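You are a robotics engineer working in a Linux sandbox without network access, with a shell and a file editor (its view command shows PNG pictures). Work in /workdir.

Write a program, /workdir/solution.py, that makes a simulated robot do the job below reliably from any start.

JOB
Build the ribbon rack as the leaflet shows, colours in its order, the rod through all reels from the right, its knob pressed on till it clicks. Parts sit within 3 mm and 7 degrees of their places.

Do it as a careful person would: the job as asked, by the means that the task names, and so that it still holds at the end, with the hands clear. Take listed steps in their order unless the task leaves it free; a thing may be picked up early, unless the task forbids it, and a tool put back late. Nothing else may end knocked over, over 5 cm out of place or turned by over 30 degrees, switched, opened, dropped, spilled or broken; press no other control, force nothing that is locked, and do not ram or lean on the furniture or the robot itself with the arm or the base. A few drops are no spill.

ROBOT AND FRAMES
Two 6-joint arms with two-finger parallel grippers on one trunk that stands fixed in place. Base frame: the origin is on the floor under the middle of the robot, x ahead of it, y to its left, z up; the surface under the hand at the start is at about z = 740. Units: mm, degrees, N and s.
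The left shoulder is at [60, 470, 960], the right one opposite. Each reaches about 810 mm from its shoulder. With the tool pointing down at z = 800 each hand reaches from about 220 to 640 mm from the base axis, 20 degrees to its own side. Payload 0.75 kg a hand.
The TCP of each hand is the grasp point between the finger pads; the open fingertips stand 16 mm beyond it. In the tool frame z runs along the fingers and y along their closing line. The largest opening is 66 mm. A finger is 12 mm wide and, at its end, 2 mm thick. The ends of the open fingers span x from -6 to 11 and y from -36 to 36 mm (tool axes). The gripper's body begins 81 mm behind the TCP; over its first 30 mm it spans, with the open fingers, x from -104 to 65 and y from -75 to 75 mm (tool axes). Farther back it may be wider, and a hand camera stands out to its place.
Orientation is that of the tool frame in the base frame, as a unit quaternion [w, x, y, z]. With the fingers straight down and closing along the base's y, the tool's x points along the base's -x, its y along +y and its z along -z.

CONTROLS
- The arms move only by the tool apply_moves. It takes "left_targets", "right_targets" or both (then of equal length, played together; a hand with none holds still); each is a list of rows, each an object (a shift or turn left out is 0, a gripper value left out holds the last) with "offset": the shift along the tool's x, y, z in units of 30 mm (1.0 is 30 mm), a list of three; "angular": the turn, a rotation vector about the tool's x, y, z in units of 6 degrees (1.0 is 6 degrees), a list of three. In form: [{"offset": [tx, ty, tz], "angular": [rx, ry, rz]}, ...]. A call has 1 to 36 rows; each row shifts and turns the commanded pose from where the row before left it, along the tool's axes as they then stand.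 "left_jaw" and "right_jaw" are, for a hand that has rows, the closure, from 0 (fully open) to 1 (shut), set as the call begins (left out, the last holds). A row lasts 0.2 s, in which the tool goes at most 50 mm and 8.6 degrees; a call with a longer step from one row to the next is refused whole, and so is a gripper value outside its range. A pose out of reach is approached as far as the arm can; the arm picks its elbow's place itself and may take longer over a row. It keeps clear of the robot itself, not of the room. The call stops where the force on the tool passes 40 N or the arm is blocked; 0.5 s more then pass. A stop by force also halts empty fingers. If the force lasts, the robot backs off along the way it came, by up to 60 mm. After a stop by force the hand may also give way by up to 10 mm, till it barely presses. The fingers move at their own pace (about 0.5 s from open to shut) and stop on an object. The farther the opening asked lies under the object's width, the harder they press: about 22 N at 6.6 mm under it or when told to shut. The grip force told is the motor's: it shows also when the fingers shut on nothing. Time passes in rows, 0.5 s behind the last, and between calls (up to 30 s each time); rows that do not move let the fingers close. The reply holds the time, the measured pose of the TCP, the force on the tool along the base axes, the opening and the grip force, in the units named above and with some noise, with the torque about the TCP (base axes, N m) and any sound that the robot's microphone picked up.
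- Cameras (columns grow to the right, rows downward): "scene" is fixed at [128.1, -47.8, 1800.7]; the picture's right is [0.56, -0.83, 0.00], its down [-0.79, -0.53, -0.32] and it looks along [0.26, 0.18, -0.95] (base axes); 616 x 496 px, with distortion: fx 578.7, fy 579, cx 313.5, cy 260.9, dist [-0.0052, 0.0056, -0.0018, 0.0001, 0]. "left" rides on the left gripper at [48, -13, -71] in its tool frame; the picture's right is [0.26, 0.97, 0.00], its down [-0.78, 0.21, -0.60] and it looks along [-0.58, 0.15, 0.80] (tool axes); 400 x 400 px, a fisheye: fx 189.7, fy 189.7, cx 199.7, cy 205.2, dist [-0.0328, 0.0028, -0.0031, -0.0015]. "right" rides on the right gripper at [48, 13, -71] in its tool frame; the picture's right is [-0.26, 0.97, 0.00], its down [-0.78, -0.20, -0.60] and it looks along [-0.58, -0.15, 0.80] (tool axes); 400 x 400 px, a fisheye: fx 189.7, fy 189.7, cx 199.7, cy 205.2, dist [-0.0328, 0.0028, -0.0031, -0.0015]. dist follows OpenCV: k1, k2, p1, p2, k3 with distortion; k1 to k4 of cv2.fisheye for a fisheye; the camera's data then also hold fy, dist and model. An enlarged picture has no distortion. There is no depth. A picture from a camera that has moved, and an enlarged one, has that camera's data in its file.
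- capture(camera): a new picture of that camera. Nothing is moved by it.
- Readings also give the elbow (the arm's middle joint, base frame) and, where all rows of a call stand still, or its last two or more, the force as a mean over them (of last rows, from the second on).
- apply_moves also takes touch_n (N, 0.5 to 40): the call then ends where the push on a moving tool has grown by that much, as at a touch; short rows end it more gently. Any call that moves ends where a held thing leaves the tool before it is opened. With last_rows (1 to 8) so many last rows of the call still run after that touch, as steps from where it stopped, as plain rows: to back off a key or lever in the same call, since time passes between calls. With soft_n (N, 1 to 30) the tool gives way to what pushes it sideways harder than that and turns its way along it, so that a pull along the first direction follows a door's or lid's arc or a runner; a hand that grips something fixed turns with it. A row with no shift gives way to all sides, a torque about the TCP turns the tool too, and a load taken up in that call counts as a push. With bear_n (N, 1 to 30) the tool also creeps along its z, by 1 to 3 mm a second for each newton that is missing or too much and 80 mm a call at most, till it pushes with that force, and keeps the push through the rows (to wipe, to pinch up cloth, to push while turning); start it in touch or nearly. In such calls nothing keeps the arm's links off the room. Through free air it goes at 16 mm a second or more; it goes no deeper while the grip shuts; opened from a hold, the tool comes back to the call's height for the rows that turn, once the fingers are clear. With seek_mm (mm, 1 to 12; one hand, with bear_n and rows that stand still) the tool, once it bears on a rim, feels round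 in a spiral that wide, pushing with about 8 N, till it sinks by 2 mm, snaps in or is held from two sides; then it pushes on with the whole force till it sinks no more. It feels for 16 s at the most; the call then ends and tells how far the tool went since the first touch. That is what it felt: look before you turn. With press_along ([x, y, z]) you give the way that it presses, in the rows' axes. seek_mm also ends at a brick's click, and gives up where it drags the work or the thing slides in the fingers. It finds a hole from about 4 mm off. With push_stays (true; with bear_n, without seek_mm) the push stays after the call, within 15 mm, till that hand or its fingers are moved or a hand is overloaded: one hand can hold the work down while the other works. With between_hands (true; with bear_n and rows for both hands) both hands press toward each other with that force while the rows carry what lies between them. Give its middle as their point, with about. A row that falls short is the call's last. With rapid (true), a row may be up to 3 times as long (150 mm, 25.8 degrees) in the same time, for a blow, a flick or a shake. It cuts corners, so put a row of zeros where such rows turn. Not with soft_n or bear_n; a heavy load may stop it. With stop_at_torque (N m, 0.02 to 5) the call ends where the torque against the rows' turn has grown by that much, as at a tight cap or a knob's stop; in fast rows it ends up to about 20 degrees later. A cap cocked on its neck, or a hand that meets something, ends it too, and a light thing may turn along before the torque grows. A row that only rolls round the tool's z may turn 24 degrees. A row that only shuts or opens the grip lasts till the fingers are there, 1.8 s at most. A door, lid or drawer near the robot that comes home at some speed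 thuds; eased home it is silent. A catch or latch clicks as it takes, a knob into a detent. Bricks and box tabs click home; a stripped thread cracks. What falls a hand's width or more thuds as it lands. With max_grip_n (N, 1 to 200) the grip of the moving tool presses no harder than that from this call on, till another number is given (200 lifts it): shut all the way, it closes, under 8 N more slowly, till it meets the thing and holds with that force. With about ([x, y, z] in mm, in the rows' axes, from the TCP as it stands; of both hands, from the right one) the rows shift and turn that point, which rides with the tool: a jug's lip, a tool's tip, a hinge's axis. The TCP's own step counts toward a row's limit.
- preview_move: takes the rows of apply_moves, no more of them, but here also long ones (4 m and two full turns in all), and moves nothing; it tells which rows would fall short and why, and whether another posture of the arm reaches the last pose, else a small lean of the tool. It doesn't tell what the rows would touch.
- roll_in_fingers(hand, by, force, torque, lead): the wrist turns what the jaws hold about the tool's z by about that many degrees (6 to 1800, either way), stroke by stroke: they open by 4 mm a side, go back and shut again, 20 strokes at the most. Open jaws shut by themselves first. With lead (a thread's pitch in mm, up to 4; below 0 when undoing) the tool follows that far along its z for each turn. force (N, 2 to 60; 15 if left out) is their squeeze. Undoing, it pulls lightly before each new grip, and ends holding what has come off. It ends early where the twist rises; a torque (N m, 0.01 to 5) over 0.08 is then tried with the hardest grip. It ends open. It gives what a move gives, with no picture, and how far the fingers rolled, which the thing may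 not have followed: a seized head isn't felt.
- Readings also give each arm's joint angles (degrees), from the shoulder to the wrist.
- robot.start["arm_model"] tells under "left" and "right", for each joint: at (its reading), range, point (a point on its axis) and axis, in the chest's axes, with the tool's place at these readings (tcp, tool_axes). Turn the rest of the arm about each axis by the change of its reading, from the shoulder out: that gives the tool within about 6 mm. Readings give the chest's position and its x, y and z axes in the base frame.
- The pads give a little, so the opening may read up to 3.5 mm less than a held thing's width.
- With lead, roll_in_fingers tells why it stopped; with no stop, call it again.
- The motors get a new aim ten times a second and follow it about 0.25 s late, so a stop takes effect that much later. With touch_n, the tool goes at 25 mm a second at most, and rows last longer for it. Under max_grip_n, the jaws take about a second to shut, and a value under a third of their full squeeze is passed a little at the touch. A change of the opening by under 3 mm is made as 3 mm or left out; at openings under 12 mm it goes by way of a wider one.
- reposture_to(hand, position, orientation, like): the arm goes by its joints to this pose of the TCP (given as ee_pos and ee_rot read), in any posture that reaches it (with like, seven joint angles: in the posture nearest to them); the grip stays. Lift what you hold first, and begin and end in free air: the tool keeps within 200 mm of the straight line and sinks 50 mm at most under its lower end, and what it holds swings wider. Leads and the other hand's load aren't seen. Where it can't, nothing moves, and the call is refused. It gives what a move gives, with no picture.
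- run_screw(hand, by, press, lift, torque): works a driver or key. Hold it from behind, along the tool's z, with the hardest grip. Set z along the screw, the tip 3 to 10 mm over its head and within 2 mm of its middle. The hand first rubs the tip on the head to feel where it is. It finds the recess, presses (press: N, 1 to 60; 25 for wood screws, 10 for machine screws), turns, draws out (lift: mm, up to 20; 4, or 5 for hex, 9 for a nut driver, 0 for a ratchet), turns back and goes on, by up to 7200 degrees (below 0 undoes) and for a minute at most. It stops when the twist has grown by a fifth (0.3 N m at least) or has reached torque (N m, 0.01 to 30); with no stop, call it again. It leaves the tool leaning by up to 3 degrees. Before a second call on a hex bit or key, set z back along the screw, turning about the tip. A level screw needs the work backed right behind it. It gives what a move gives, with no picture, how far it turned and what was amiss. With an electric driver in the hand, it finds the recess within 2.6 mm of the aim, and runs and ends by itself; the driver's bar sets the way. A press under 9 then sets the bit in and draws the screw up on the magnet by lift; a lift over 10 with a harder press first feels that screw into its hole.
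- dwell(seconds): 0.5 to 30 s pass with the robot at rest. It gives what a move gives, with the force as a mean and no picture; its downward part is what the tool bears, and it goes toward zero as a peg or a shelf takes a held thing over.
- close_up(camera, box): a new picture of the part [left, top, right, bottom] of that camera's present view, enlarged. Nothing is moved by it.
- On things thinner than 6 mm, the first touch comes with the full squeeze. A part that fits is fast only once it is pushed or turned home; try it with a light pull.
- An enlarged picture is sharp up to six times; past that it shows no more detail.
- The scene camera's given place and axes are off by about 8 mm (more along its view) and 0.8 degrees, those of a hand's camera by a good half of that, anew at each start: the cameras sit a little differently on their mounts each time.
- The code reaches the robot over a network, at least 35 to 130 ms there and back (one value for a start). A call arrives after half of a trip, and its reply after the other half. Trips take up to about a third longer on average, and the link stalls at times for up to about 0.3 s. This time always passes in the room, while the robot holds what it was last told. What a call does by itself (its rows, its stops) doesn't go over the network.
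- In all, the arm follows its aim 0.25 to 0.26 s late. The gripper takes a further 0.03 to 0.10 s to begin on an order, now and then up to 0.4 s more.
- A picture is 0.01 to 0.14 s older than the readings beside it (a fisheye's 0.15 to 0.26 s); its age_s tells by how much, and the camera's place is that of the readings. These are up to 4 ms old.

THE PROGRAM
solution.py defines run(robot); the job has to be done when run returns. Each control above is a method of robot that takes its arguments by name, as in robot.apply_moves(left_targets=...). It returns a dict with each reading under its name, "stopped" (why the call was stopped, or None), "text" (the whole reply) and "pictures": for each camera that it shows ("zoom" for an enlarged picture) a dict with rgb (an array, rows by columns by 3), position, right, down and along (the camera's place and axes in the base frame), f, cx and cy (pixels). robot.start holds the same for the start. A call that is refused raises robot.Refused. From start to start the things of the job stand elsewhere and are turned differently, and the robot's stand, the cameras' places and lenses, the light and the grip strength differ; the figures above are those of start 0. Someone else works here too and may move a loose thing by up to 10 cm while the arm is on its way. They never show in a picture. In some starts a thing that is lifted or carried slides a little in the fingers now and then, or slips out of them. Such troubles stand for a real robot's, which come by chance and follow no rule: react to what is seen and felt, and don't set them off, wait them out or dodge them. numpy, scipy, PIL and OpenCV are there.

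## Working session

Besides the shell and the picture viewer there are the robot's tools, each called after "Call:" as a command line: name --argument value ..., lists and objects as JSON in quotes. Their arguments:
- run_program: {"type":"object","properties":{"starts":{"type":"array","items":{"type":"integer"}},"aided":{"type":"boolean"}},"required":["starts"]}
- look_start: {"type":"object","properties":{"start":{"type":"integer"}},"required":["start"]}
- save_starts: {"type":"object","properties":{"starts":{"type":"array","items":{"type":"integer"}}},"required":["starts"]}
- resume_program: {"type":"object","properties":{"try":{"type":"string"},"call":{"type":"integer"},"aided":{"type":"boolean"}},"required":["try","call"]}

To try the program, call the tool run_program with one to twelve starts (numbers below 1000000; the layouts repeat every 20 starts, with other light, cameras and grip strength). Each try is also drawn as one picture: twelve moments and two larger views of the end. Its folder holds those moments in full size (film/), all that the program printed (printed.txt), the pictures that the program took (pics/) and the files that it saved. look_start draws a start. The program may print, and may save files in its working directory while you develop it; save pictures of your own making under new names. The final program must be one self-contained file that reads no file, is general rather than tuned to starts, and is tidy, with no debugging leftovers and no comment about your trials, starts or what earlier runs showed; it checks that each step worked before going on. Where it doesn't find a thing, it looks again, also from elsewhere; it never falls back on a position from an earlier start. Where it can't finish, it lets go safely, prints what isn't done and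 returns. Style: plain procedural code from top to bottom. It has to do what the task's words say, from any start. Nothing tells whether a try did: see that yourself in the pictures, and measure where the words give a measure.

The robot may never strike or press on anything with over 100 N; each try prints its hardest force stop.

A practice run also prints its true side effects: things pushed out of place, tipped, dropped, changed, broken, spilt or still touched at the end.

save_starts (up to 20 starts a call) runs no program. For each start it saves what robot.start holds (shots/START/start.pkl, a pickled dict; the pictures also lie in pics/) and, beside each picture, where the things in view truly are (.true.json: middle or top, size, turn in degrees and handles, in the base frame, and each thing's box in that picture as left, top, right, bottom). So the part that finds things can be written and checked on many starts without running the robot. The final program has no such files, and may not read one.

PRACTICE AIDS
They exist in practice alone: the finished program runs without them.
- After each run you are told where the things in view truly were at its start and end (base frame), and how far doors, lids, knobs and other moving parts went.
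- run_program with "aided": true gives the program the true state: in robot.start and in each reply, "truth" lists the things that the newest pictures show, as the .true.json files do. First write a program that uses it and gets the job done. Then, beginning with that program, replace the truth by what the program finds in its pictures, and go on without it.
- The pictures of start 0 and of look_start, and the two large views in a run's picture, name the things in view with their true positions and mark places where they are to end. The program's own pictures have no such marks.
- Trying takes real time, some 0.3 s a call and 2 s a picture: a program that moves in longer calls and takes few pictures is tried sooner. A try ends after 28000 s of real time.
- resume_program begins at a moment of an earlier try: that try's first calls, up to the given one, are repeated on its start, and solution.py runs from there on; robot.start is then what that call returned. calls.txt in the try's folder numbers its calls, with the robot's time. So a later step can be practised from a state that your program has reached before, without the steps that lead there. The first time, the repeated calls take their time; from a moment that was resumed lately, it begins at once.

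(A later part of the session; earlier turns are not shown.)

```bash
cd /workdir/dev; wc -l src/*.py; cat src/main.py; cat src/find.py
```

```text
   202 src/belief.py
   190 src/debug.py
   403 src/find.py
   173 src/fit.py
   125 src/geo.py
   228 src/grip.py
   164 src/handle.py
    75 src/main.py
   216 src/move.py
   176 src/parts.py
    87 src/room.py
   110 src/shape.py
   136 src/site.py
   368 src/steps.py
    23 src/truth.py
    75 src/x3.py
    71 src/x4.py
    16 src/x5.py
    23 src/x6.py
    24 src/x7.py
    13 src/x8.py
    12 src/x9.py
    67 src/x_collect.py
    57 src/x_collect2.py
    26 src/x_head.py
  3060 total


# ---------------------------------------------------------------- the job

def back_off(w, hand):
    """Frees a hand from whatever it was doing when a step failed."""
    anchor(w, hand)
    check_grip(w, hand)
    name = held(w, hand)
    if name == "base":
        release(w, hand, where(w, name))
        lost(w, name)
    elif name == "rod" and threaded(w):
        if rod_tip(w)[0] > -88:
            pull_rod(w)
        else:
            leave_rod(w)
    elif name == "knob" and np.linalg.norm((between(w, "base", name) - SEAT[name])[:3, 3]) < 20:
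        move(w, hand, [carrying(w, hand, where(w, name) @ shift(-22))], 20)
    if where(w, hand)[2, 3] < TABLE + 140:
        goal = drawn_in(hand, above(where(w, hand), 50))
        move(w, hand, [goal if room_at(hand, goal) > 0 else lifted(hand, where(w, hand), 50)], 40,
             None if held(w, hand) else opening(w, hand) + 10)


def regroup(w, afresh):
    """Backs both hands off and finds what is lost. To begin afresh, what they hold is put down and looked at anew.
    A base that is still empty may be put right again."""
    for hand in SIDE:
        back_off(w, hand)
    for hand, name in ((hand, held(w, hand)) for hand in SIDE):
        if name and afresh:
            lay_aside(w, hand)
            lost(w, name)
    while w["lost"]:
        find(w, w["lost"][0])
        w["lost"].pop(0)
    if "table" in w and "base" not in w["parent"].values():
        lay_base(w)


STEPS = ([("finding the parts", survey), ("laying the base", lay_base)]
         + [("setting in the " + name, seat_plate, name) for name in ("end 1", "end 0", *("divider %d" % k for k in range(4)))]
         + [("setting in the " + name, seat_reel, name) for name in REELS]
         + [("threading the rod", thread_rod, "rod"), ("pressing the knob on", press_knob, "knob"),
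            ("centring the rod", centre_rod), ("laying the bar", lay_bar, "bar"), ("taking the hands away", stand_clear)])


def carry_out(w, what, step, *names):
    """Does a step, and begins it again after a trouble. Tells whether it got done."""
    for attempt in range(12):
        try:
            if attempt or not w["aim"]:
                regroup(w, afresh=attempt % 4 == 3)
            step(w, *names)
            return True
        except (Trouble, w["robot"].Refused) as trouble:
            print("Trouble while %s: %s" % (what, trouble))
    return False


def run(robot):
    w, steps = new_world(robot), list(STEPS)
    while steps and carry_out(w, *steps[0]):
        steps.pop(0)
    if not steps:
        print("The rack is built.")
        return
    for hand in SIDE:
        for action in (back_off, lay_aside, park):
            try:
                action(w, hand)
            except (Trouble, robot.Refused) as trouble:
                print("Trouble while letting go:", trouble)
    print("Not done: " + ", ".join(step[0] for step in steps) + ".")


# ---------------------------------------------------------------- finding things
# A colour is its brightness and its two colour differences, each against the table's, and how far
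# its brightness may stray.

COLOURS = {"pink": (0.08, 0.35, 0.06, 0.35), "wood": (-0.05, 0.21, 0.3, 0.6), "gold": (-0.2, 0.22, 0.42, 0.4),
           "brown": (-0.55, 0.31, 0.25, 0.3), "black": (-0.85, 0.02, 0, 0.35), "white": (0.3, 0.015, 0.04, 0.17),
           "grey": (0, 0, 0, 0.3), "red": (-0.4, 1.1, 0.3, 0.4), "yellow": (-0.05, 0.19, 0.77, 0.4),
           "green": (-0.34, -0.54, 0.11, 0.4), "blue": (-0.34, -0.33, -0.5, 0.4), "purple": (-0.23, 0.39, -0.31, 0.4)}
RIBBONS = ["red", "yellow", "green", "blue", "purple"]
COLOURS_OF = {"leaflet": ["white"], "base": ["pink"], "knob": ["black"], "bar": ["brown"], "rod": ["gold"], "reel": RIBBONS}
BACKGROUND = np.array([(x, y, TABLE) for x in range(550, 900, 10) for y in range(-300, 400, 10)])
STABLE = {"end": [shift(), turn(EY, 90), turn(EY, -90), turn(EX, 90), turn(EX, -90), turn(EX, 180)],
          "divider": [shift(), turn(EY, 90), turn(EX, 90)], "reel": [shift(), turn(EY, 90)],
          "knob": [turn(EY, 90), turn(EY, -90), shift()], "rod": [turn(EY, -2.6)]}
HALF_TURNS = {"end": (EX, EY, EZ), "divider": (EX,), "knob": (EY,), "rod": (EZ,)}


def stable_lies(kind, step):
    """The ways in which a thing can lie on a level surface, with its middle at the origin."""
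    yaws = np.arange(-130, -50, step) if kind == "leaflet" else np.arange(0, 360, step)
    return [turn(EZ, yaw) @ lie @ pose(-BODIES[kind]["centre"]) for lie in STABLE.get(kind, [shift()]) for yaw in yaws]


def tumbled_lies(kind):
    """The ways in which a fallen part can lean on other things."""
    most, step = (20, 8) if kind in ("rod", "bar") else (81, 18)
    return [turn(EZ, yaw) @ turn(EY, pitch) @ turn(EX, roll) @ pose(-BODIES[kind]["centre"])
            for pitch in np.arange(-most if kind in ("end", "knob", "rod") else 0, most + 1, step)
            for yaw in np.arange(0, 360, step / np.cos(np.radians(pitch)))
            for roll in (np.arange(0, 360, step) if kind in ("end", "divider") else [0])]


def against_table(view, back):
    """A picture's colours, taken against the table's."""
    pixels = project(view, apply(back, WORKTOP[::7]))
    inside = in_picture(view, pixels)
    seen = sample(view["layers"], pixels[None])[0, inside if inside.any() else ~inside]
    return view["layers"] - np.median(seen[seen[:, 0] >= np.percentile(seen[:, 0], 40)], axis=0)


def likeness(layers, colours):
    """How much each pixel looks like one of the colours, from 0 to 1."""
    misfits = []
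    for light, a, b, stray in (COLOURS[colour] for colour in colours):
        hue = 0.06 + 0.25 * np.hypot(a, b)
        misfits.append(np.sum(((layers - [light, a, b]) / [stray, hue, hue]) ** 2, axis=-1))
    return cv2.GaussianBlur((1 / (1 + np.min(misfits, axis=0) ** 2)).astype(np.float32), (0, 0), 1)


def relief(w):
    """How high the known things stand over each spot of the worktop."""
    top = np.zeros(len(WORKTOP))
    for name in set(w["things"]) - {held(w, hand) for hand in SIDE}:
        back = inv(where(w, name))
        for planes, _, _ in shape_of(name)["solids"]:
            rate = planes[:, :3] @ back[:3, 2]
            rate[np.abs(rate) < 1e-6] = 1e-6
            levels = -(apply(back, WORKTOP) @ planes[:, :3].T + planes[:, 3]) / rate
            high, low = levels[:, rate > 0].min(axis=1), levels[:, rate < 0].max(axis=1)
            top = np.where(high > low, np.maximum(top, high), top)
    return top.reshape(WORKTOP_CELLS)


def map_at(chart, points):
    """The values that a map of the worktop has under some points."""
    cells = np.rint((points[..., :2] - WORKTOP[0, :2]) / 5).astype(int)
    return chart[np.clip(cells[..., 0], 0, chart.shape[0] - 1), np.clip(cells[..., 1], 0, chart.shape[1] - 1)]


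def uncovered(view, back, bodies):
    """Which pixels show none of the bodies."""
    clear = np.ones(view["light"].shape, np.float32)
    for body, T in bodies:
        seen = apply(back @ T, body["skin"])
        seen = seen[seen[:, 2] > 0.3 * np.linalg.norm(seen, axis=1)]
        if len(seen) > 2:
            cv2.fillConvexPoly(clear, cv2.convexHull(project(view, seen).astype(np.int32)), 0)
    return clear


def unknown_edges(w, camera, view):
    """The edges in a picture that no known thing accounts for."""
    back, known = inv(where(w, camera + " camera")), np.zeros((8,) + view["light"].shape, np.uint8)
    for name in w["things"]:
        T = back @ where(w, name)
        points, tangents, _ = visible_edges(view, shape_of(name), T, screens(w, camera, name))
        pixels, normals, _ = linearise(view, T, points, tangents)
        for k in (-1, 0, 1):
            known[(direction_bins(normals) + k) % 8, *np.rint(pixels[:, ::-1].T).astype(int)] = 1
    return edge_maps(view, 5, [1 - cv2.dilate(layer, np.ones((5, 5), np.uint8)) for layer in known])


def cut_like(old, view):
    """An older picture of a fixed camera, cut like a new one."""
    scale = view["f"] / old["f"]
    M = np.array([[scale, 0, view["cx"] - scale * old["cx"]], [0, scale, view["cy"] - scale * old["cy"]]])
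    return prepare(dict(view, rgb=cv2.warpAffine(old["rgb"], M, view["light"].shape[::-1], borderMode=cv2.BORDER_REPLICATE)))


def clues_to(w, camera, view, name, colours):
    """Maps of a wide picture: where it has a thing's colours, and edges, that are new or not accounted for."""
    back = inv(where(w, camera + " camera"))
    layers, compared = against_table(view, back), camera == "scene" and "overview" in w
    hands = [load_of(w, hand, where(w, hand))[:len(FINGERS) if hand == camera else None] for hand in SIDE]
    clear = uncovered(view, back, standing(w, ("base", "leaflet")[:1 + compared]) + hands[0] + hands[1])
    shade, edges = likeness(layers, colours), unknown_edges(w, camera, view)
    if compared:
        old, elsewhere = cut_like(w["overview"], view), uncovered(view, back, [(body_of(name), w["surveyed"][name])])
        change = np.linalg.norm(layers - against_table(old, back), axis=2)
        shade *= 1 - elsewhere * np.clip(1 - change / 0.15, 0, 0.85)
        edges = np.maximum(edges - elsewhere * edge_maps(old, 5), 0)
    elif "table" in w:
        spots = WORKTOP[w["table"].ravel() > 0]
        over = np.vstack([spots, spots[spots[:, 0] > spots[:, 0].min() + 120] + 80 * EZ])
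        shade *= 1 - 0.8 * uncovered(view, back, [({"skin": over}, shift())])
    return {"view": view, "back": back, "filling": shade * (0.35 + 0.65 * clear), "around": shade * clear, "edges": edges}


def probes(view, shape, T, count=48):
    """Points on the edges that a shape at T shows (with their directions in the picture), just inside
    its outline, and just outside."""
    eye = inv(T)[:3, 3]
    points, tangents, _ = outline(shape, eye)
    some = np.random.default_rng(0).permutation(len(points))[:8 * count]
    some = some[~hidden(points[some], eye, shape["solids"])]
    points, tangents = points[some], tangents[some]
    aside = np.cross(points - eye, tangents)
    aside *= np.resize([1, -1, 1.7, -1.7, 2.6, -2.6], len(aside))[:, None] / (np.linalg.norm(aside, axis=1, keepdims=True) + 1e-9)
    inner, outer = points + 3.5 * aside, points + 5.5 * aside
    inner = inner[hidden(2 * inner - eye, eye, shape["solids"], 0)]
    outer = outer[~hidden(2 * outer - eye, eye, shape["solids"], 4)]
    normals = linearise(view, T, points[:count], tangents[:count])[1]
    return points[:count], direction_bins(normals), inner[:count], outer[:count]


def mean_under(view, seen, image, *layer):
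    """The mean of an image under each row of points (camera frame)."""
    pixels = project(view, seen)
    inside = in_picture(view, pixels, 0)
    columns, rows = np.rint(np.moveaxis(pixels, 2, 0) * inside).astype(int)
    return (image[(*layer, rows, columns)] * inside).sum(axis=1) / np.maximum(inside.sum(axis=1), 0.7 * seen.shape[1] + 1)


def rating(clues, shape, lie, places):
    """How well a shape, in a lie at each of some neighbouring places, covers its colour and lies on edges."""
    view, back = clues["view"], clues["back"]
    T = back @ pose(places.mean(axis=0)) @ lie
    on, bins, inner, outer = probes(view, shape, T)
    on, inner, outer = (apply(back, places)[:, None] + apply(lie, p) @ back[:3, :3].T for p in (on, inner, outer))
    sizes = np.ptp(shape["corners"], axis=0)
    faces = sizes.prod() / sizes
    shown = np.abs(unit(inv(T)[:3, 3] - shape["corners"].mean(axis=0))) @ faces / np.linalg.norm(faces)
    colour = mean_under(view, inner, clues["filling"]) - 0.8 * mean_under(view, outer, clues["around"])
    return np.sqrt(shown) * colour * (0.2 + mean_under(view, on, clues["edges"], bins))


def colour_over(clues, spots, rise, image):
    return mean_under(clues["view"], apply(clues["back"], spots + np.outer(rise, EZ))[:, None], image)


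def likely_poses(clues, heights, shape, skin, lies, spots):
    """The poses, each a lie set down over a spot, that rate best, with their ratings."""
    rise = -apply(lies[0], skin)[:, 2].min() + map_at(heights, spots)
    spots = spots[colour_over(clues, spots, rise, cv2.dilate(cv2.blur(clues["filling"], (5, 5)), np.ones((9, 9)))) > 0.12]
    found, tiles = [], (spots[:, :2] - spots[:, :2].min(axis=0, initial=1e3)) // 200 @ [1, 10]
    for tile in np.unique(tiles):
        for lie in lies:
            places, feet = spots[tiles == tile], apply(lie, skin)
            places[:, 2] += (map_at(heights, places[:, None] + feet) - feet[:, 2]).max(axis=1)
            scores = rating(clues, shape, lie, places)
            found += [(scores[k], pose(places[k]) @ lie) for k in np.argsort(-scores)[:2]]
    return found


def blotches(clues, heights, size, places):
    """The spots round some places, and round the three others that have most of the colour sought."""
    pixels = int(0.8 * size * clues["view"]["f"] / abs(inv(clues["back"])[2, 3] - TABLE))
    strength = colour_over(clues, WORKTOP, heights.ravel() + 10, cv2.blur(clues["filling"], (pixels, pixels)))
    for k in range(len(places) + 3):
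        far = np.linalg.norm((WORKTOP - (places[k] if k < len(places) else WORKTOP[np.argmax(strength)]))[:, :2], axis=1)
        strength[far < 1.2 * size] = 0
        yield WORKTOP[far < 0.8 * size]


def unsteady(heights, body, T):
    """How far the middle of a body lies beyond all the points that bear it, and how deep it lies in things (mm)."""
    points = apply(T, body["skin"])
    over, under = (points[:, 2] - TABLE - map_at(grow(heights, np.ones((3, 3))), points) for grow in (cv2.dilate, cv2.erode))
    beyond = (points[over < 5] - apply(T, body["centre"]))[:, :2] @ ring(0, 0, 0, 1, 16)[:, 1:].T
    return max(0, beyond.min(axis=0, initial=30).max()) + np.clip(-under.min() - 5, 0, 30)


def wrong_face(view, T):
    """Whether the face that a knob at T (camera frame) shows lacks its hole, or has one where it should be closed."""
    facing = unit(inv(T)[:3, 3])[0]
    middle, rim = (sample(view["light"], project(view, apply(T, ring(9.5 * np.sign(facing), 0, 0, r, 12)))[None]) for r in (2, 7.5))
    return abs(facing) > 0.3 and rim.max() < np.median(view["light"]) - 0.1 and (np.median(rim - middle) > 0.15) != (facing > 0)


def best_pose(w, camera, view, name, parent, options, shape=None, aside=np.inf, doubt=lambda T: 0):
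    """Tries a thing in several poses, each with its spread, and keeps the one that the picture shows best.
    Returns its lead over the worst."""
    merits = []
    for T, spread in options:
        hang(w, name, parent, T, spread)
        fit = match(w, camera, view, name, shape, aside)
        merits.append(fit["match"] - 0.003 * np.linalg.slogdet(spread)[1] - doubt(where(w, camera + " camera") @ fit["pose"])
                      - 0.25 * (name == "knob" and wrong_face(view, fit["pose"])) if fit else -1)
    hang(w, name, parent, *options[int(np.argmax(merits))])
    return np.ptp(merits)


def guesses(clues, heights, name, shape, hints):
    """Lists of poses to try a thing in, each with its spread: one list for each place, the likeliest first.
    Hints are the poses that it has had; a part that has them may also have tumbled."""
    kind, body = kind_of(name), body_of(name)
    size, loose = np.clip(np.linalg.norm(body["half"]), 33, 150), name in SEAT
    step, ground = 650 / size, BACKGROUND if kind == "leaflet" else WORKTOP
    skin = np.unique(np.vstack([shape["corners"], body["skin"][::5]]).round(1), axis=0) if loose else body["skin"][:8]
    options = [(score + 0.03, T, True) for score, T in likely_poses(clues, heights, shape, skin, stable_lies(kind, step), ground)]
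    best = [apply(T, body["centre"]) for _, T, _ in sorted(options, key=lambda option: option[0])[-1:]]
    for spots in blotches(clues, heights, size, best) if hints else ():
        options += [(score * (1 - 0.004 * (apply(T, body["centre"])[2] - TABLE)), T, False)
                    for score, T in likely_poses(clues, heights, shape, skin, tumbled_lies(kind), spots)]
    options += [(0.11 + abs(rating(clues, shape, T, np.zeros((1, 3)))[0]), T, False) for T in hints]
    options = sorted((option for option in options if option[0] > 0.1), key=lambda option: -option[0])
    flip = pose(body["centre"]) @ turn(EZ, 180) @ pose(-body["centre"])
    twins = np.array([apply(S, skin[::len(skin) // 30 + 1]) for S in SYMMETRY.get(kind, [shift()])])
    while options:
        middles = np.array([apply(clues["back"] @ T, body["centre"]) for _, T, _ in options])
        here, tries = np.linalg.norm(np.cross(middles, unit(middles[0])), axis=1) < max(40, 0.6 * size), []
        for (_, T, stable), near in zip(options, here):
            if near and len(tries) < (20 if loose else 8) and all(
                    np.abs(apply(T, twins) - apply(U, twins[0])).max(axis=(1, 2)).min() > max(9, 0.2 * size) for U, _ in tries):
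                level = stable and name != "leaflet" and (over_table([(body, T)]) < 1 or name == "bar")
                tries += [(U, upright_spread(U, 60, *((0.3, 0.1) if level else (6, 1 if stable else 7)), 0.6 * step, body["centre"]))
                          for U in (T, T @ flip)[:1 if loose or name == "leaflet" else 2]]
        yield tries
        options = [option for option, near in zip(options, here) if not near]


def doubled(w, name):
    """Whether a thing has been found where another of its kind is."""
    return any(np.linalg.norm(middle_of(w, other) - middle_of(w, name)) < (5 if kind_of(name) in EDGEWISE else 12)
               for other in w["things"] if other != name and kind_of(other) == kind_of(name))


def sightings(w, camera, name, shape, colours, hints):
    """Seeks a thing in a wide picture and checks the likeliest places in enlarged ones. Pauses at each that shows it."""
    view = snap(w, camera, np.vstack([WORKTOP, BACKGROUND + 250 * EZ if name == "leaflet" else WORKTOP + 60 * EZ]), 0)
    for other in ("stand", "base", "rest"):
        if other in w["things"]:
            observe(w, camera, view, other, 0.45)
    clues, heights, margin = clues_to(w, camera, view, name, colours), relief(w), 0.02 if camera == "scene" else 0.1

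    def doubt(T):
        return 0.006 * unsteady(heights, body_of(name), T) - 0.3 * rating(clues, shape, T, np.zeros((1, 3)))[0] if name in SEAT else 0

    for _, tries in zip(range(6), guesses(clues, heights, name, shape, hints)):
        zoom = snap(w, camera, np.vstack([apply(T, shape["corners"]) for T, _ in tries]), margin)
        best_pose(w, camera, zoom, name, None, tries, shape, 8, doubt)
        if observe(w, camera, zoom, name, 0.45, shape, 8) and not doubled(w, name):
            if observe(w, camera, snap(w, camera, apply(where(w, name), shape["corners"]), margin), name, 0.45, shape):
                yield
        forget(w, name)


def cameras(w, name):
    """The scene camera, and then the free hands' cameras as they are taken over the table, first to where a thing was."""
    near = np.array([*middle_of(w, name)[:2], TABLE] if name in w["value"] else [370, 0, TABLE])
    stand_clear(w)
    yield "scene"
    points = [np.array([x, y, TABLE]) for x in (290, 430, 570) for y in (-330, -110, 110, 330)]
    for point in [near] + sorted(points, key=lambda point: np.linalg.norm(point - near)):
        hand = "left" if point[1] > -20 else "right"
        if not held(w, hand) and viewpoints(w, hand, point, 210):
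            park(w, other_hand(hand))
            watch(w, hand, point, [1 if name == "leaflet" else 0.2, 0, -1], distances=(210,))
            yield hand


def lookalikes(w, name):
    """A part's pose, and the half turns of it that have much the same outline, each with its spread."""
    centre, spread = body_of(name)["centre"], w["cov"][np.ix_(w["rows"][name], w["rows"][name])]
    turns = [shift()] + [pose(centre) @ turn(axis, 180) @ pose(-centre) for axis in HALF_TURNS.get(kind_of(name), ())]
    return [(where(w, name) @ S, seen_from(S) @ spread @ seen_from(S).T + spread_of([3, 1, 1], 1)) for S in turns]


def confirm(w, name):
    """Looks at a fallen part, and at what it may have knocked, from several sides. Tells whether it fits
    the first two pictures in which it would not be largely hidden."""
    point, body = middle_of(w, name), [(body_of(name), where(w, name))]
    hand = max(SIDE, key=lambda hand: len(viewpoints(w, hand, point, 170)) * (not held(w, hand)))
    ready(w, hand)
    around = [other for other in w["things"] if other not in (name, "leaflet") and not w["parent"][other]
              and gap([(body_of(other), where(w, other))], body, 60) < 60]
    for other in set(around) & set(SEAT):
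        jostle(w, other, 12, 6)
    facing, agreeing = yaw_of(where(w, name)), 0
    for yaw, tilt in ((45, 38), (225, 38), (135, 38), (315, 38), (90, 20), (270, 20)):
        watch(w, hand, point, tool_turn(facing + yaw, tilt)[:3, 2])
        view, back = snap(w, hand, corners_of(w, name), 0.25), inv(where(w, name))
        for other in around:
            observe(w, hand, view, other, 0.45)
        best_pose(w, hand, view, name, None, lookalikes(w, name), doubt=lambda T: 0.01 * np.linalg.norm(six(back @ T)[3:]))
        shown, whole = (len(visible_edges(view, shape_of(name), between(w, hand + " camera", name), others)[0])
                        for others in (screens(w, hand, name), []))
        if shown > 0.5 * whole:
            if not observe(w, hand, view, name, 0.51 if kind_of(name) in EDGEWISE else 0.38) or doubled(w, name):
                return False
            agreeing += 1
            if agreeing == 2:
                return True
    return False


def find(w, name):
    """Looks for a thing, with all that stands on it, until a camera shows it."""
    load = [other for other in w["parent"] if w["parent"][other] == name]
    shape = joined([(shape_of(name), np.zeros(3))] + [(shape_of(other), w["value"][other][:3, 3]) for other in load])
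    colours = [c for other in [name] + load for c in w["colour"].get(other) or COLOURS_OF.get(kind_of(other), ["wood"])]
    hints = [where(w, name), w["surveyed"][name], where(w, "base") @ SEAT[name]] if name in SEAT and "surveyed" in w else []
    forget(w, name)
    for camera in cameras(w, name):
        for _ in sightings(w, camera, name, shape, colours, hints):
            if not hints or confirm(w, name):
                w["things"] += load
                return
            stand_clear(w)
    raise Trouble("no camera shows the " + name)


def views_of(w, name):
    """Enlarged pictures of a thing and of what stands on it, from one camera after another."""
    for camera in cameras(w, name):
        points = np.vstack([corners_of(w, other) for other in w["things"] if name in (other, w["parent"][other])])
        view = snap(w, camera, points, 0.02 if camera == "scene" else 0.1)
        if observe(w, camera, view, name):
            yield camera, view
    raise Trouble("no camera shows the %s well enough" % name)


def ribbons_on(w, name, patches):
    """The ribbon colour of each of five patches of points on a thing. Four of them have to show."""
    for camera, view in views_of(w, name):
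        pixels = project(view, apply(between(w, camera + " camera", name), patches))
        hues = sample(view["layers"], pixels)[..., 1:] * in_picture(view, pixels)[..., None]
        fits = np.array([np.mean(hues @ unit(COLOURS[colour][1:3]) > 0.85 * np.linalg.norm(hues, axis=2) + 0.02, axis=1)
                         for colour in RIBBONS]).T
        order = linear_sum_assignment(-fits)[1]
        if np.sum(fits[np.arange(5), order] > 0.2) >= 4:
            return [RIBBONS[k] for k in order]


def tell_ends(w, spread):
    """Finds which way round each end is in the stand."""
    unsure = ["end 0", "end 1"]
    for camera, view in views_of(w, "stand"):
        for name in list(unsure):
            lead = best_pose(w, camera, view, name, "stand", [(w["value"][name] @ F, spread) for F in FLIPS])
            if lead > 0.04 and observe(w, camera, view, name, 0.4):
                unsure.remove(name)
        if not unsure:
            return


def map_table(w):
    """Maps how far each spot lies inside what is surely table: what looks like it, and what lies between the things."""
    view, back = w["overview"], inv(where(w, "scene camera"))
    bare = mean_under(view, apply(back, WORKTOP)[:, None], likeness(against_table(view, back), ["grey"])) > 0.3
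    fence = ConvexHull(np.vstack([corners_of(w, name)[:, :2] for name in w["things"]])).equations
    table = bare | ((WORKTOP[:, :2] @ fence[:, :2].T + fence[:, 2]).max(axis=1) < 0)
    table = cv2.morphologyEx(table.reshape(WORKTOP_CELLS).astype(np.uint8), cv2.MORPH_CLOSE, np.ones((5, 5), np.uint8))
    w["table"] = 5 * cv2.distanceTransform(np.pad(table, 1), cv2.DIST_L2, 3)[1:-1, 1:-1]


def survey(w):
    """Finds all the things, and reads the order of the colours from the leaflet's view from above."""
    w["things"] = []
    find(w, "leaflet")
    stripes = [[on_leaflet(66 + 18.4 * k + dx, up) for dx in (-2, 0, 2) for up in range(40, 62, 3)] for k in range(5)]
    order = ribbons_on(w, "leaflet", stripes)
    in_slot, on_rails = spread_of([0.3, 0.7, 0.1], [0.1, 0.4, 0.3]), spread_of([1.5, 0.4, 0.3], [0.01, 0.5, 1])
    for name, x in zip(("end 0", "divider 3", "divider 2", "divider 1", "divider 0", "end 1"), range(-100, 101, 40)):
        believe(w, name, shift(x, 0, 6), in_slot, "stand")
    places = [shift(x, 0, 38) for x in range(-108, 109, 54)]
    for name, T in zip(REELS, places):
        believe(w, name, T, on_rails, "cradle")
    believe(w, "rod", shift(70, 30, 20), spread_of([3, 2, 0.3], [0.01, 0.2, 1.5]), "rest")
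    for name in ("base", "stand", "cradle", "rest", "bar", "knob"):
        find(w, name)
    tell_ends(w, in_slot)
    bands = [apply(T, ring(0, 0, 0, 27.5, 48)[6:19]) for T in places]
    for colour, T in zip(ribbons_on(w, "cradle", bands), places):
        hang(w, REELS[order.index(colour)], "cradle", T, on_rails)
    w["colour"] = {name: [colour] for name, colour in zip(REELS, order)}
    observe(w, *next(views_of(w, "rest")), "rod")
    stand_clear(w)
    w["overview"] = snap(w, "scene", np.vstack([WORKTOP, WORKTOP + 60 * EZ]), 0)
    w["surveyed"] = {name: where(w, name) for name in w["things"]}
    map_table(w)
```

```bash
cd /workdir/dev; cat src/handle.py
```

```text
# ---------------------------------------------------------------- shifting loose parts about

GRIPS = {"end": [grip_at((0, 0, 66), 90, tilt) for tilt in (22, 28, 34, 16, 40, 46, 51)],
         "divider": [grip_at((0, 0, 62), 90, tilt) for tilt in (22, 28, 34, 16, 40, 46)],
         "reel": [grip_at((0, 0, 1), 0, tilt) for tilt in (8, 14, 0, -8)],
         "reel 0": [grip_at((3, 0, 1), 0, tilt) for tilt in (-5, 0, 5, 10)],
         "reel 4": [grip_at((-3, 0, 1), 0, tilt) for tilt in (15, 20, 10)],
         "rod": [grip_at((9, 0, 0), 180, tilt) for tilt in (25, 15, 35)],
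         "knob": [turn(EY, -90) @ grip_at((0, 0, 2), 0, tilt) for tilt in (42, 38, 34, 55, 62)],
         "bar": [grip_at((0, 0, 2.5), 0, tilt) for tilt in (15, 25, 5, 35)]}


def fitting_grips(w, name):
    """The hand that fits a part, and the grips that it can do that with, the best first.
    A plate is left to the right hand only where the left one is cramped at its slot."""
    grips, seat = GRIPS.get(name) or GRIPS[kind_of(name)], where(w, "base") @ SEAT[name]
    if kind_of(name) in EDGEWISE:
        return max(SIDE, key=lambda hand: min(5, max(leeway(hand, seat @ grip) for grip in grips))), grips
    return "right" if name in ("rod", "bar") else "left", grips


def any_grips(kind):
    """All the ways to hold a part: plates by the rim, or edgewise with the fingertips level with their far face."""
    if kind in EDGEWISE:
        centre, half = BODIES[kind]["centre"], BODIES[kind]["half"]
        rim = [shift(*centre + (half - 14) * turn(EX, a)[:3, 2]) @ turn(EX, a) @ grip_at((0, 0, 0), yaw, 0)
               for a in range(0, 360, 15) for yaw in (90, -90)]
        y, z = (-42.25, 72.3) if kind == "end" else (0, 44)
        return rim + [grip_at((side * (half[0] - 7.4 * np.cos(np.radians(tilt - 45))), y, z), 90 - 90 * way * side, way * tilt)
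                      for tilt in (45, 52, 38, 70, 90) for side in (1, -1) for way in (1, -1)]
    tilts = sorted(np.arange(-180, 180, 7.5) if kind in ("reel", "knob") else (-30, -10, 10, 30), key=lambda tilt: abs(tilt - 15))
    return [grip_at((x, 0, 0), yaw, tilt) @ shift(z=-2.5 * (kind == "bar"))
            for x in {"rod": (-45, 9, -80, -120), "bar": (0, 35, 70)}.get(kind, [0]) for tilt in tilts for yaw in (0, 180)]


def open_spots(w, name, others):
    """Spots of the table, and how good each is for a part: roomy, in easy reach and near."""
    spots = WORKTOP[np.all(WORKTOP[:, :2] % 20 == 0, axis=1) & (map_at(w["table"], WORKTOP) > 20)]
    reach = ARM_REACH - np.min([np.linalg.norm(spots + HAND * EZ - shoulder, axis=1) for shoulder in SHOULDER.values()], axis=0)
    room = np.array([gap([(BODIES["knob"], pose(spot))], others, 70) for spot in spots])
    return spots, np.minimum(room, np.maximum(2 * reach, reach)) - 0.06 * np.linalg.norm(spots - middle_of(w, name), axis=1)


def free_places(w, name, others):
    """Poses in which a part can lie on the best spots of the table."""
    spots, merits = open_spots(w, name, others)
    body, spots, places = body_of(name), spots[np.argsort(-merits)], []
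    for _ in range(14):
        for spot in spots[:1]:
            places += [raised(pose(spot) @ lie, -apply(lie, body["skin"])[:, 2].min()) for lie in stable_lies(kind_of(name), 30)]
            spots = spots[np.linalg.norm(spots - spot, axis=1) > 65]
    return [T for T in places if map_at(w["table"], apply(T, body["skin"])).min() > 0 and gap([(body, T)], others, 15) > 12]


def plan_shift(w, name, others, handy):
    """The first of the fewest moves, each a grip and a place, after which a part lies handy."""
    holder, places = w["parent"][name], free_places(w, name, others)
    holds = [(hand, grip) for grip in any_grips(kind_of(name)) for hand in SIDE if held(w, hand) in (None, name)]
    if holder in SIDE:
        queue = [(holder, inv(w["value"][name]), None, None)]
    else:
        around = standing(w, (name,))
        options = [(*easiest(hand, name, where(w, name), grip, around), hand, grip) for hand, grip in holds]
        queue = [(hand, grip, twin, None) for score, twin, hand, grip in sorted(options, key=lambda o: -round(o[0] / 3)) if score > 0]
    for hand, grip, twin, first in queue:
        width = span(name, grip)[1]
        reached = [ease(hand, T @ grip, width, others) > 12 for T in places]
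        for T in (T for T, ok in zip(places, reached) if ok):
            move_on = first or (hand, grip, twin, T)
            if handy(T):
                return move_on
            usable = [ease(h, T @ g, span(name, g)[1], others) > 12 for h, g in holds]
            queue += [(*hold, None, move_on) for hold, ok in zip(holds, usable) if ok]
            holds = [hold for hold, ok in zip(holds, usable) if not ok]
        places = [T for T, ok in zip(places, reached) if not ok]
    return None


def drag_way(w, name, others):
    """The shifts by which a part gets round other things to where it can be gripped, or else to the best spot."""
    T, around = where(w, name), standing(w, (name,))
    spots, merits = open_spots(w, name, others)
    ways = np.vstack([np.zeros(3), (spots - middle_of(w, name)) * [1, 1, 0]])
    room = np.array([gap([(body_of(name), pose(way + 4 * EZ) @ T)], around, 12) for way in ways])
    steps = np.linalg.norm(ways[:, None] - ways, axis=2)
    steps *= (steps < np.maximum(30, 10 + np.sort(steps)[:, 1:2])) * (room > min(room[0] - 1.5, 2)) * (4 - room / 4)
    cost, before = dijkstra(steps, indices=0, return_predecessors=True)
    reached = [k for k in np.argsort(cost) if np.isfinite(cost[k]) and np.linalg.norm(ways[k]) > 25]
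    grips = [(hand, T @ grip, span(name, grip)[1]) for hand in SIDE for grip in any_grips(kind_of(name))]
    handy = (k for k in reached if any(ease(hand, pose(ways[k]) @ U, width, others) > 11 for hand, U, width in grips))
    way = [next(handy, max(reached, key=lambda k: merits[k - 1], default=0))]
    while way[0]:
        way.insert(0, before[way[0]])
    return ways[way]


def plan_drag(w, name, others):
    """A hand, its pose with the closed fingertips on top of a part, and as much of the way as it can go."""
    body, around = body_of(name), standing(w, (name,))
    rates = body["planes"][:, :3] @ where(w, name)[2, :3]
    top = middle_of(w, name) + EZ * np.min(-(body["planes"] @ [*body["centre"], 1])[rates > 0.01] / rates[rates > 0.01])
    touches = [shift(*top + 5.2 * np.sin(np.radians(tilt)) * EZ) @ tool_turn(yaw, tilt) @ shift(-PINCH[0], 0, -16)
               for tilt in (0, 20, 35, 48, 60) for yaw in range(-180, 180, 20)]
    way = drag_way(w, name, others)[:14]
    plans = [(hand, U, list(takewhile(lambda step: ease(hand, pose(step) @ U, 0, around) > 10, way)))
             for U in touches for hand in SIDE if not held(w, hand)]
    plan = max(plans, key=lambda plan: len(plan[2]))
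    if len(plan[2]) < 2:
        raise lost(w, name)
    return plan


def drag(w, name, others):
    """Draws a part that no hand can grip towards open table. It has to be looked for afterwards."""
    hand, touch, way = plan_drag(w, name, others)
    touch = inv(where(w, name)) @ touch
    ready(w, hand)
    travel(w, hand, above(where(w, name) @ touch, 45), 30)
    expect(w, hand, corners_of(w, name), [name], 0.2)
    move(w, hand, [raised(where(w, name) @ touch, 12)], 40, 0)
    settle(w, hand, raised(where(w, name) @ touch, 12), shift(), (2, 2, 3), degrees=3)
    pressed, trouble = raised(where(w, name) @ touch, -13), lost(w, name)
    move(w, hand, [pose(step) @ pressed for step in way], 30)
    raise trouble


def put_down(w, hand, T):
    name = held(w, hand)
    travel(w, hand, raised(carrying(w, hand, T), 25))
    check_grip(w, hand)
    see_held(w, hand, snap(w, hand, corners_of(w, name), 0.1), name)
    move(w, hand, [raised(carrying(w, hand, T), 7)], 30)
    settle(w, hand, raised(carrying(w, hand, T), 7), shift(), (4, 4, 3), degrees=1)
    move(w, hand, [raised(carrying(w, hand, T), -1.5)], 20)
    release(w, hand, T)
    move(w, hand, [above(where(w, hand), 45)])
    expect(w, hand, corners_of(w, name), [name], 0.15)


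def lay_aside(w, hand):
    """Puts what a hand holds on the best spot that it gets to, and lets it go as low as it can."""
    name, others = held(w, hand), standing(w)
    if name:
        width, places = span(name, inv(w["value"][name]))[1], free_places(w, name, others)
        places = [raised(T, mm) for mm in (0, 4, 8, 16) for T in places]
        put_down(w, hand, max(places, key=lambda T: min(12, ease(hand, carrying(w, hand, T), width, others))))


def shift_part(w, name, taken=()):
    """Puts a part down elsewhere or another way up, or drags it, on its way to lying handy for the hand that fits it."""
    fitter, grips = fitting_grips(w, name)
    others = standing(w, (name,)) + list(taken)
    plan = plan_shift(w, name, others, lambda T: any(easiest(fitter, name, T, grip, others)[0] > 15 for grip in grips))
    if not plan and w["parent"][name] in SIDE:
        lay_aside(w, w["parent"][name])
        raise lost(w, name)
    hand, grip, twin, T = plan or drag(w, name, others)
    if held(w, hand) != name:
        ready(w, hand)
        grasp(w, hand, name, grip, (1.5, 0.8, 0.8), twin)
        move(w, hand, [raised(where(w, hand), 30)], 40)
    put_down(w, hand, T)
```

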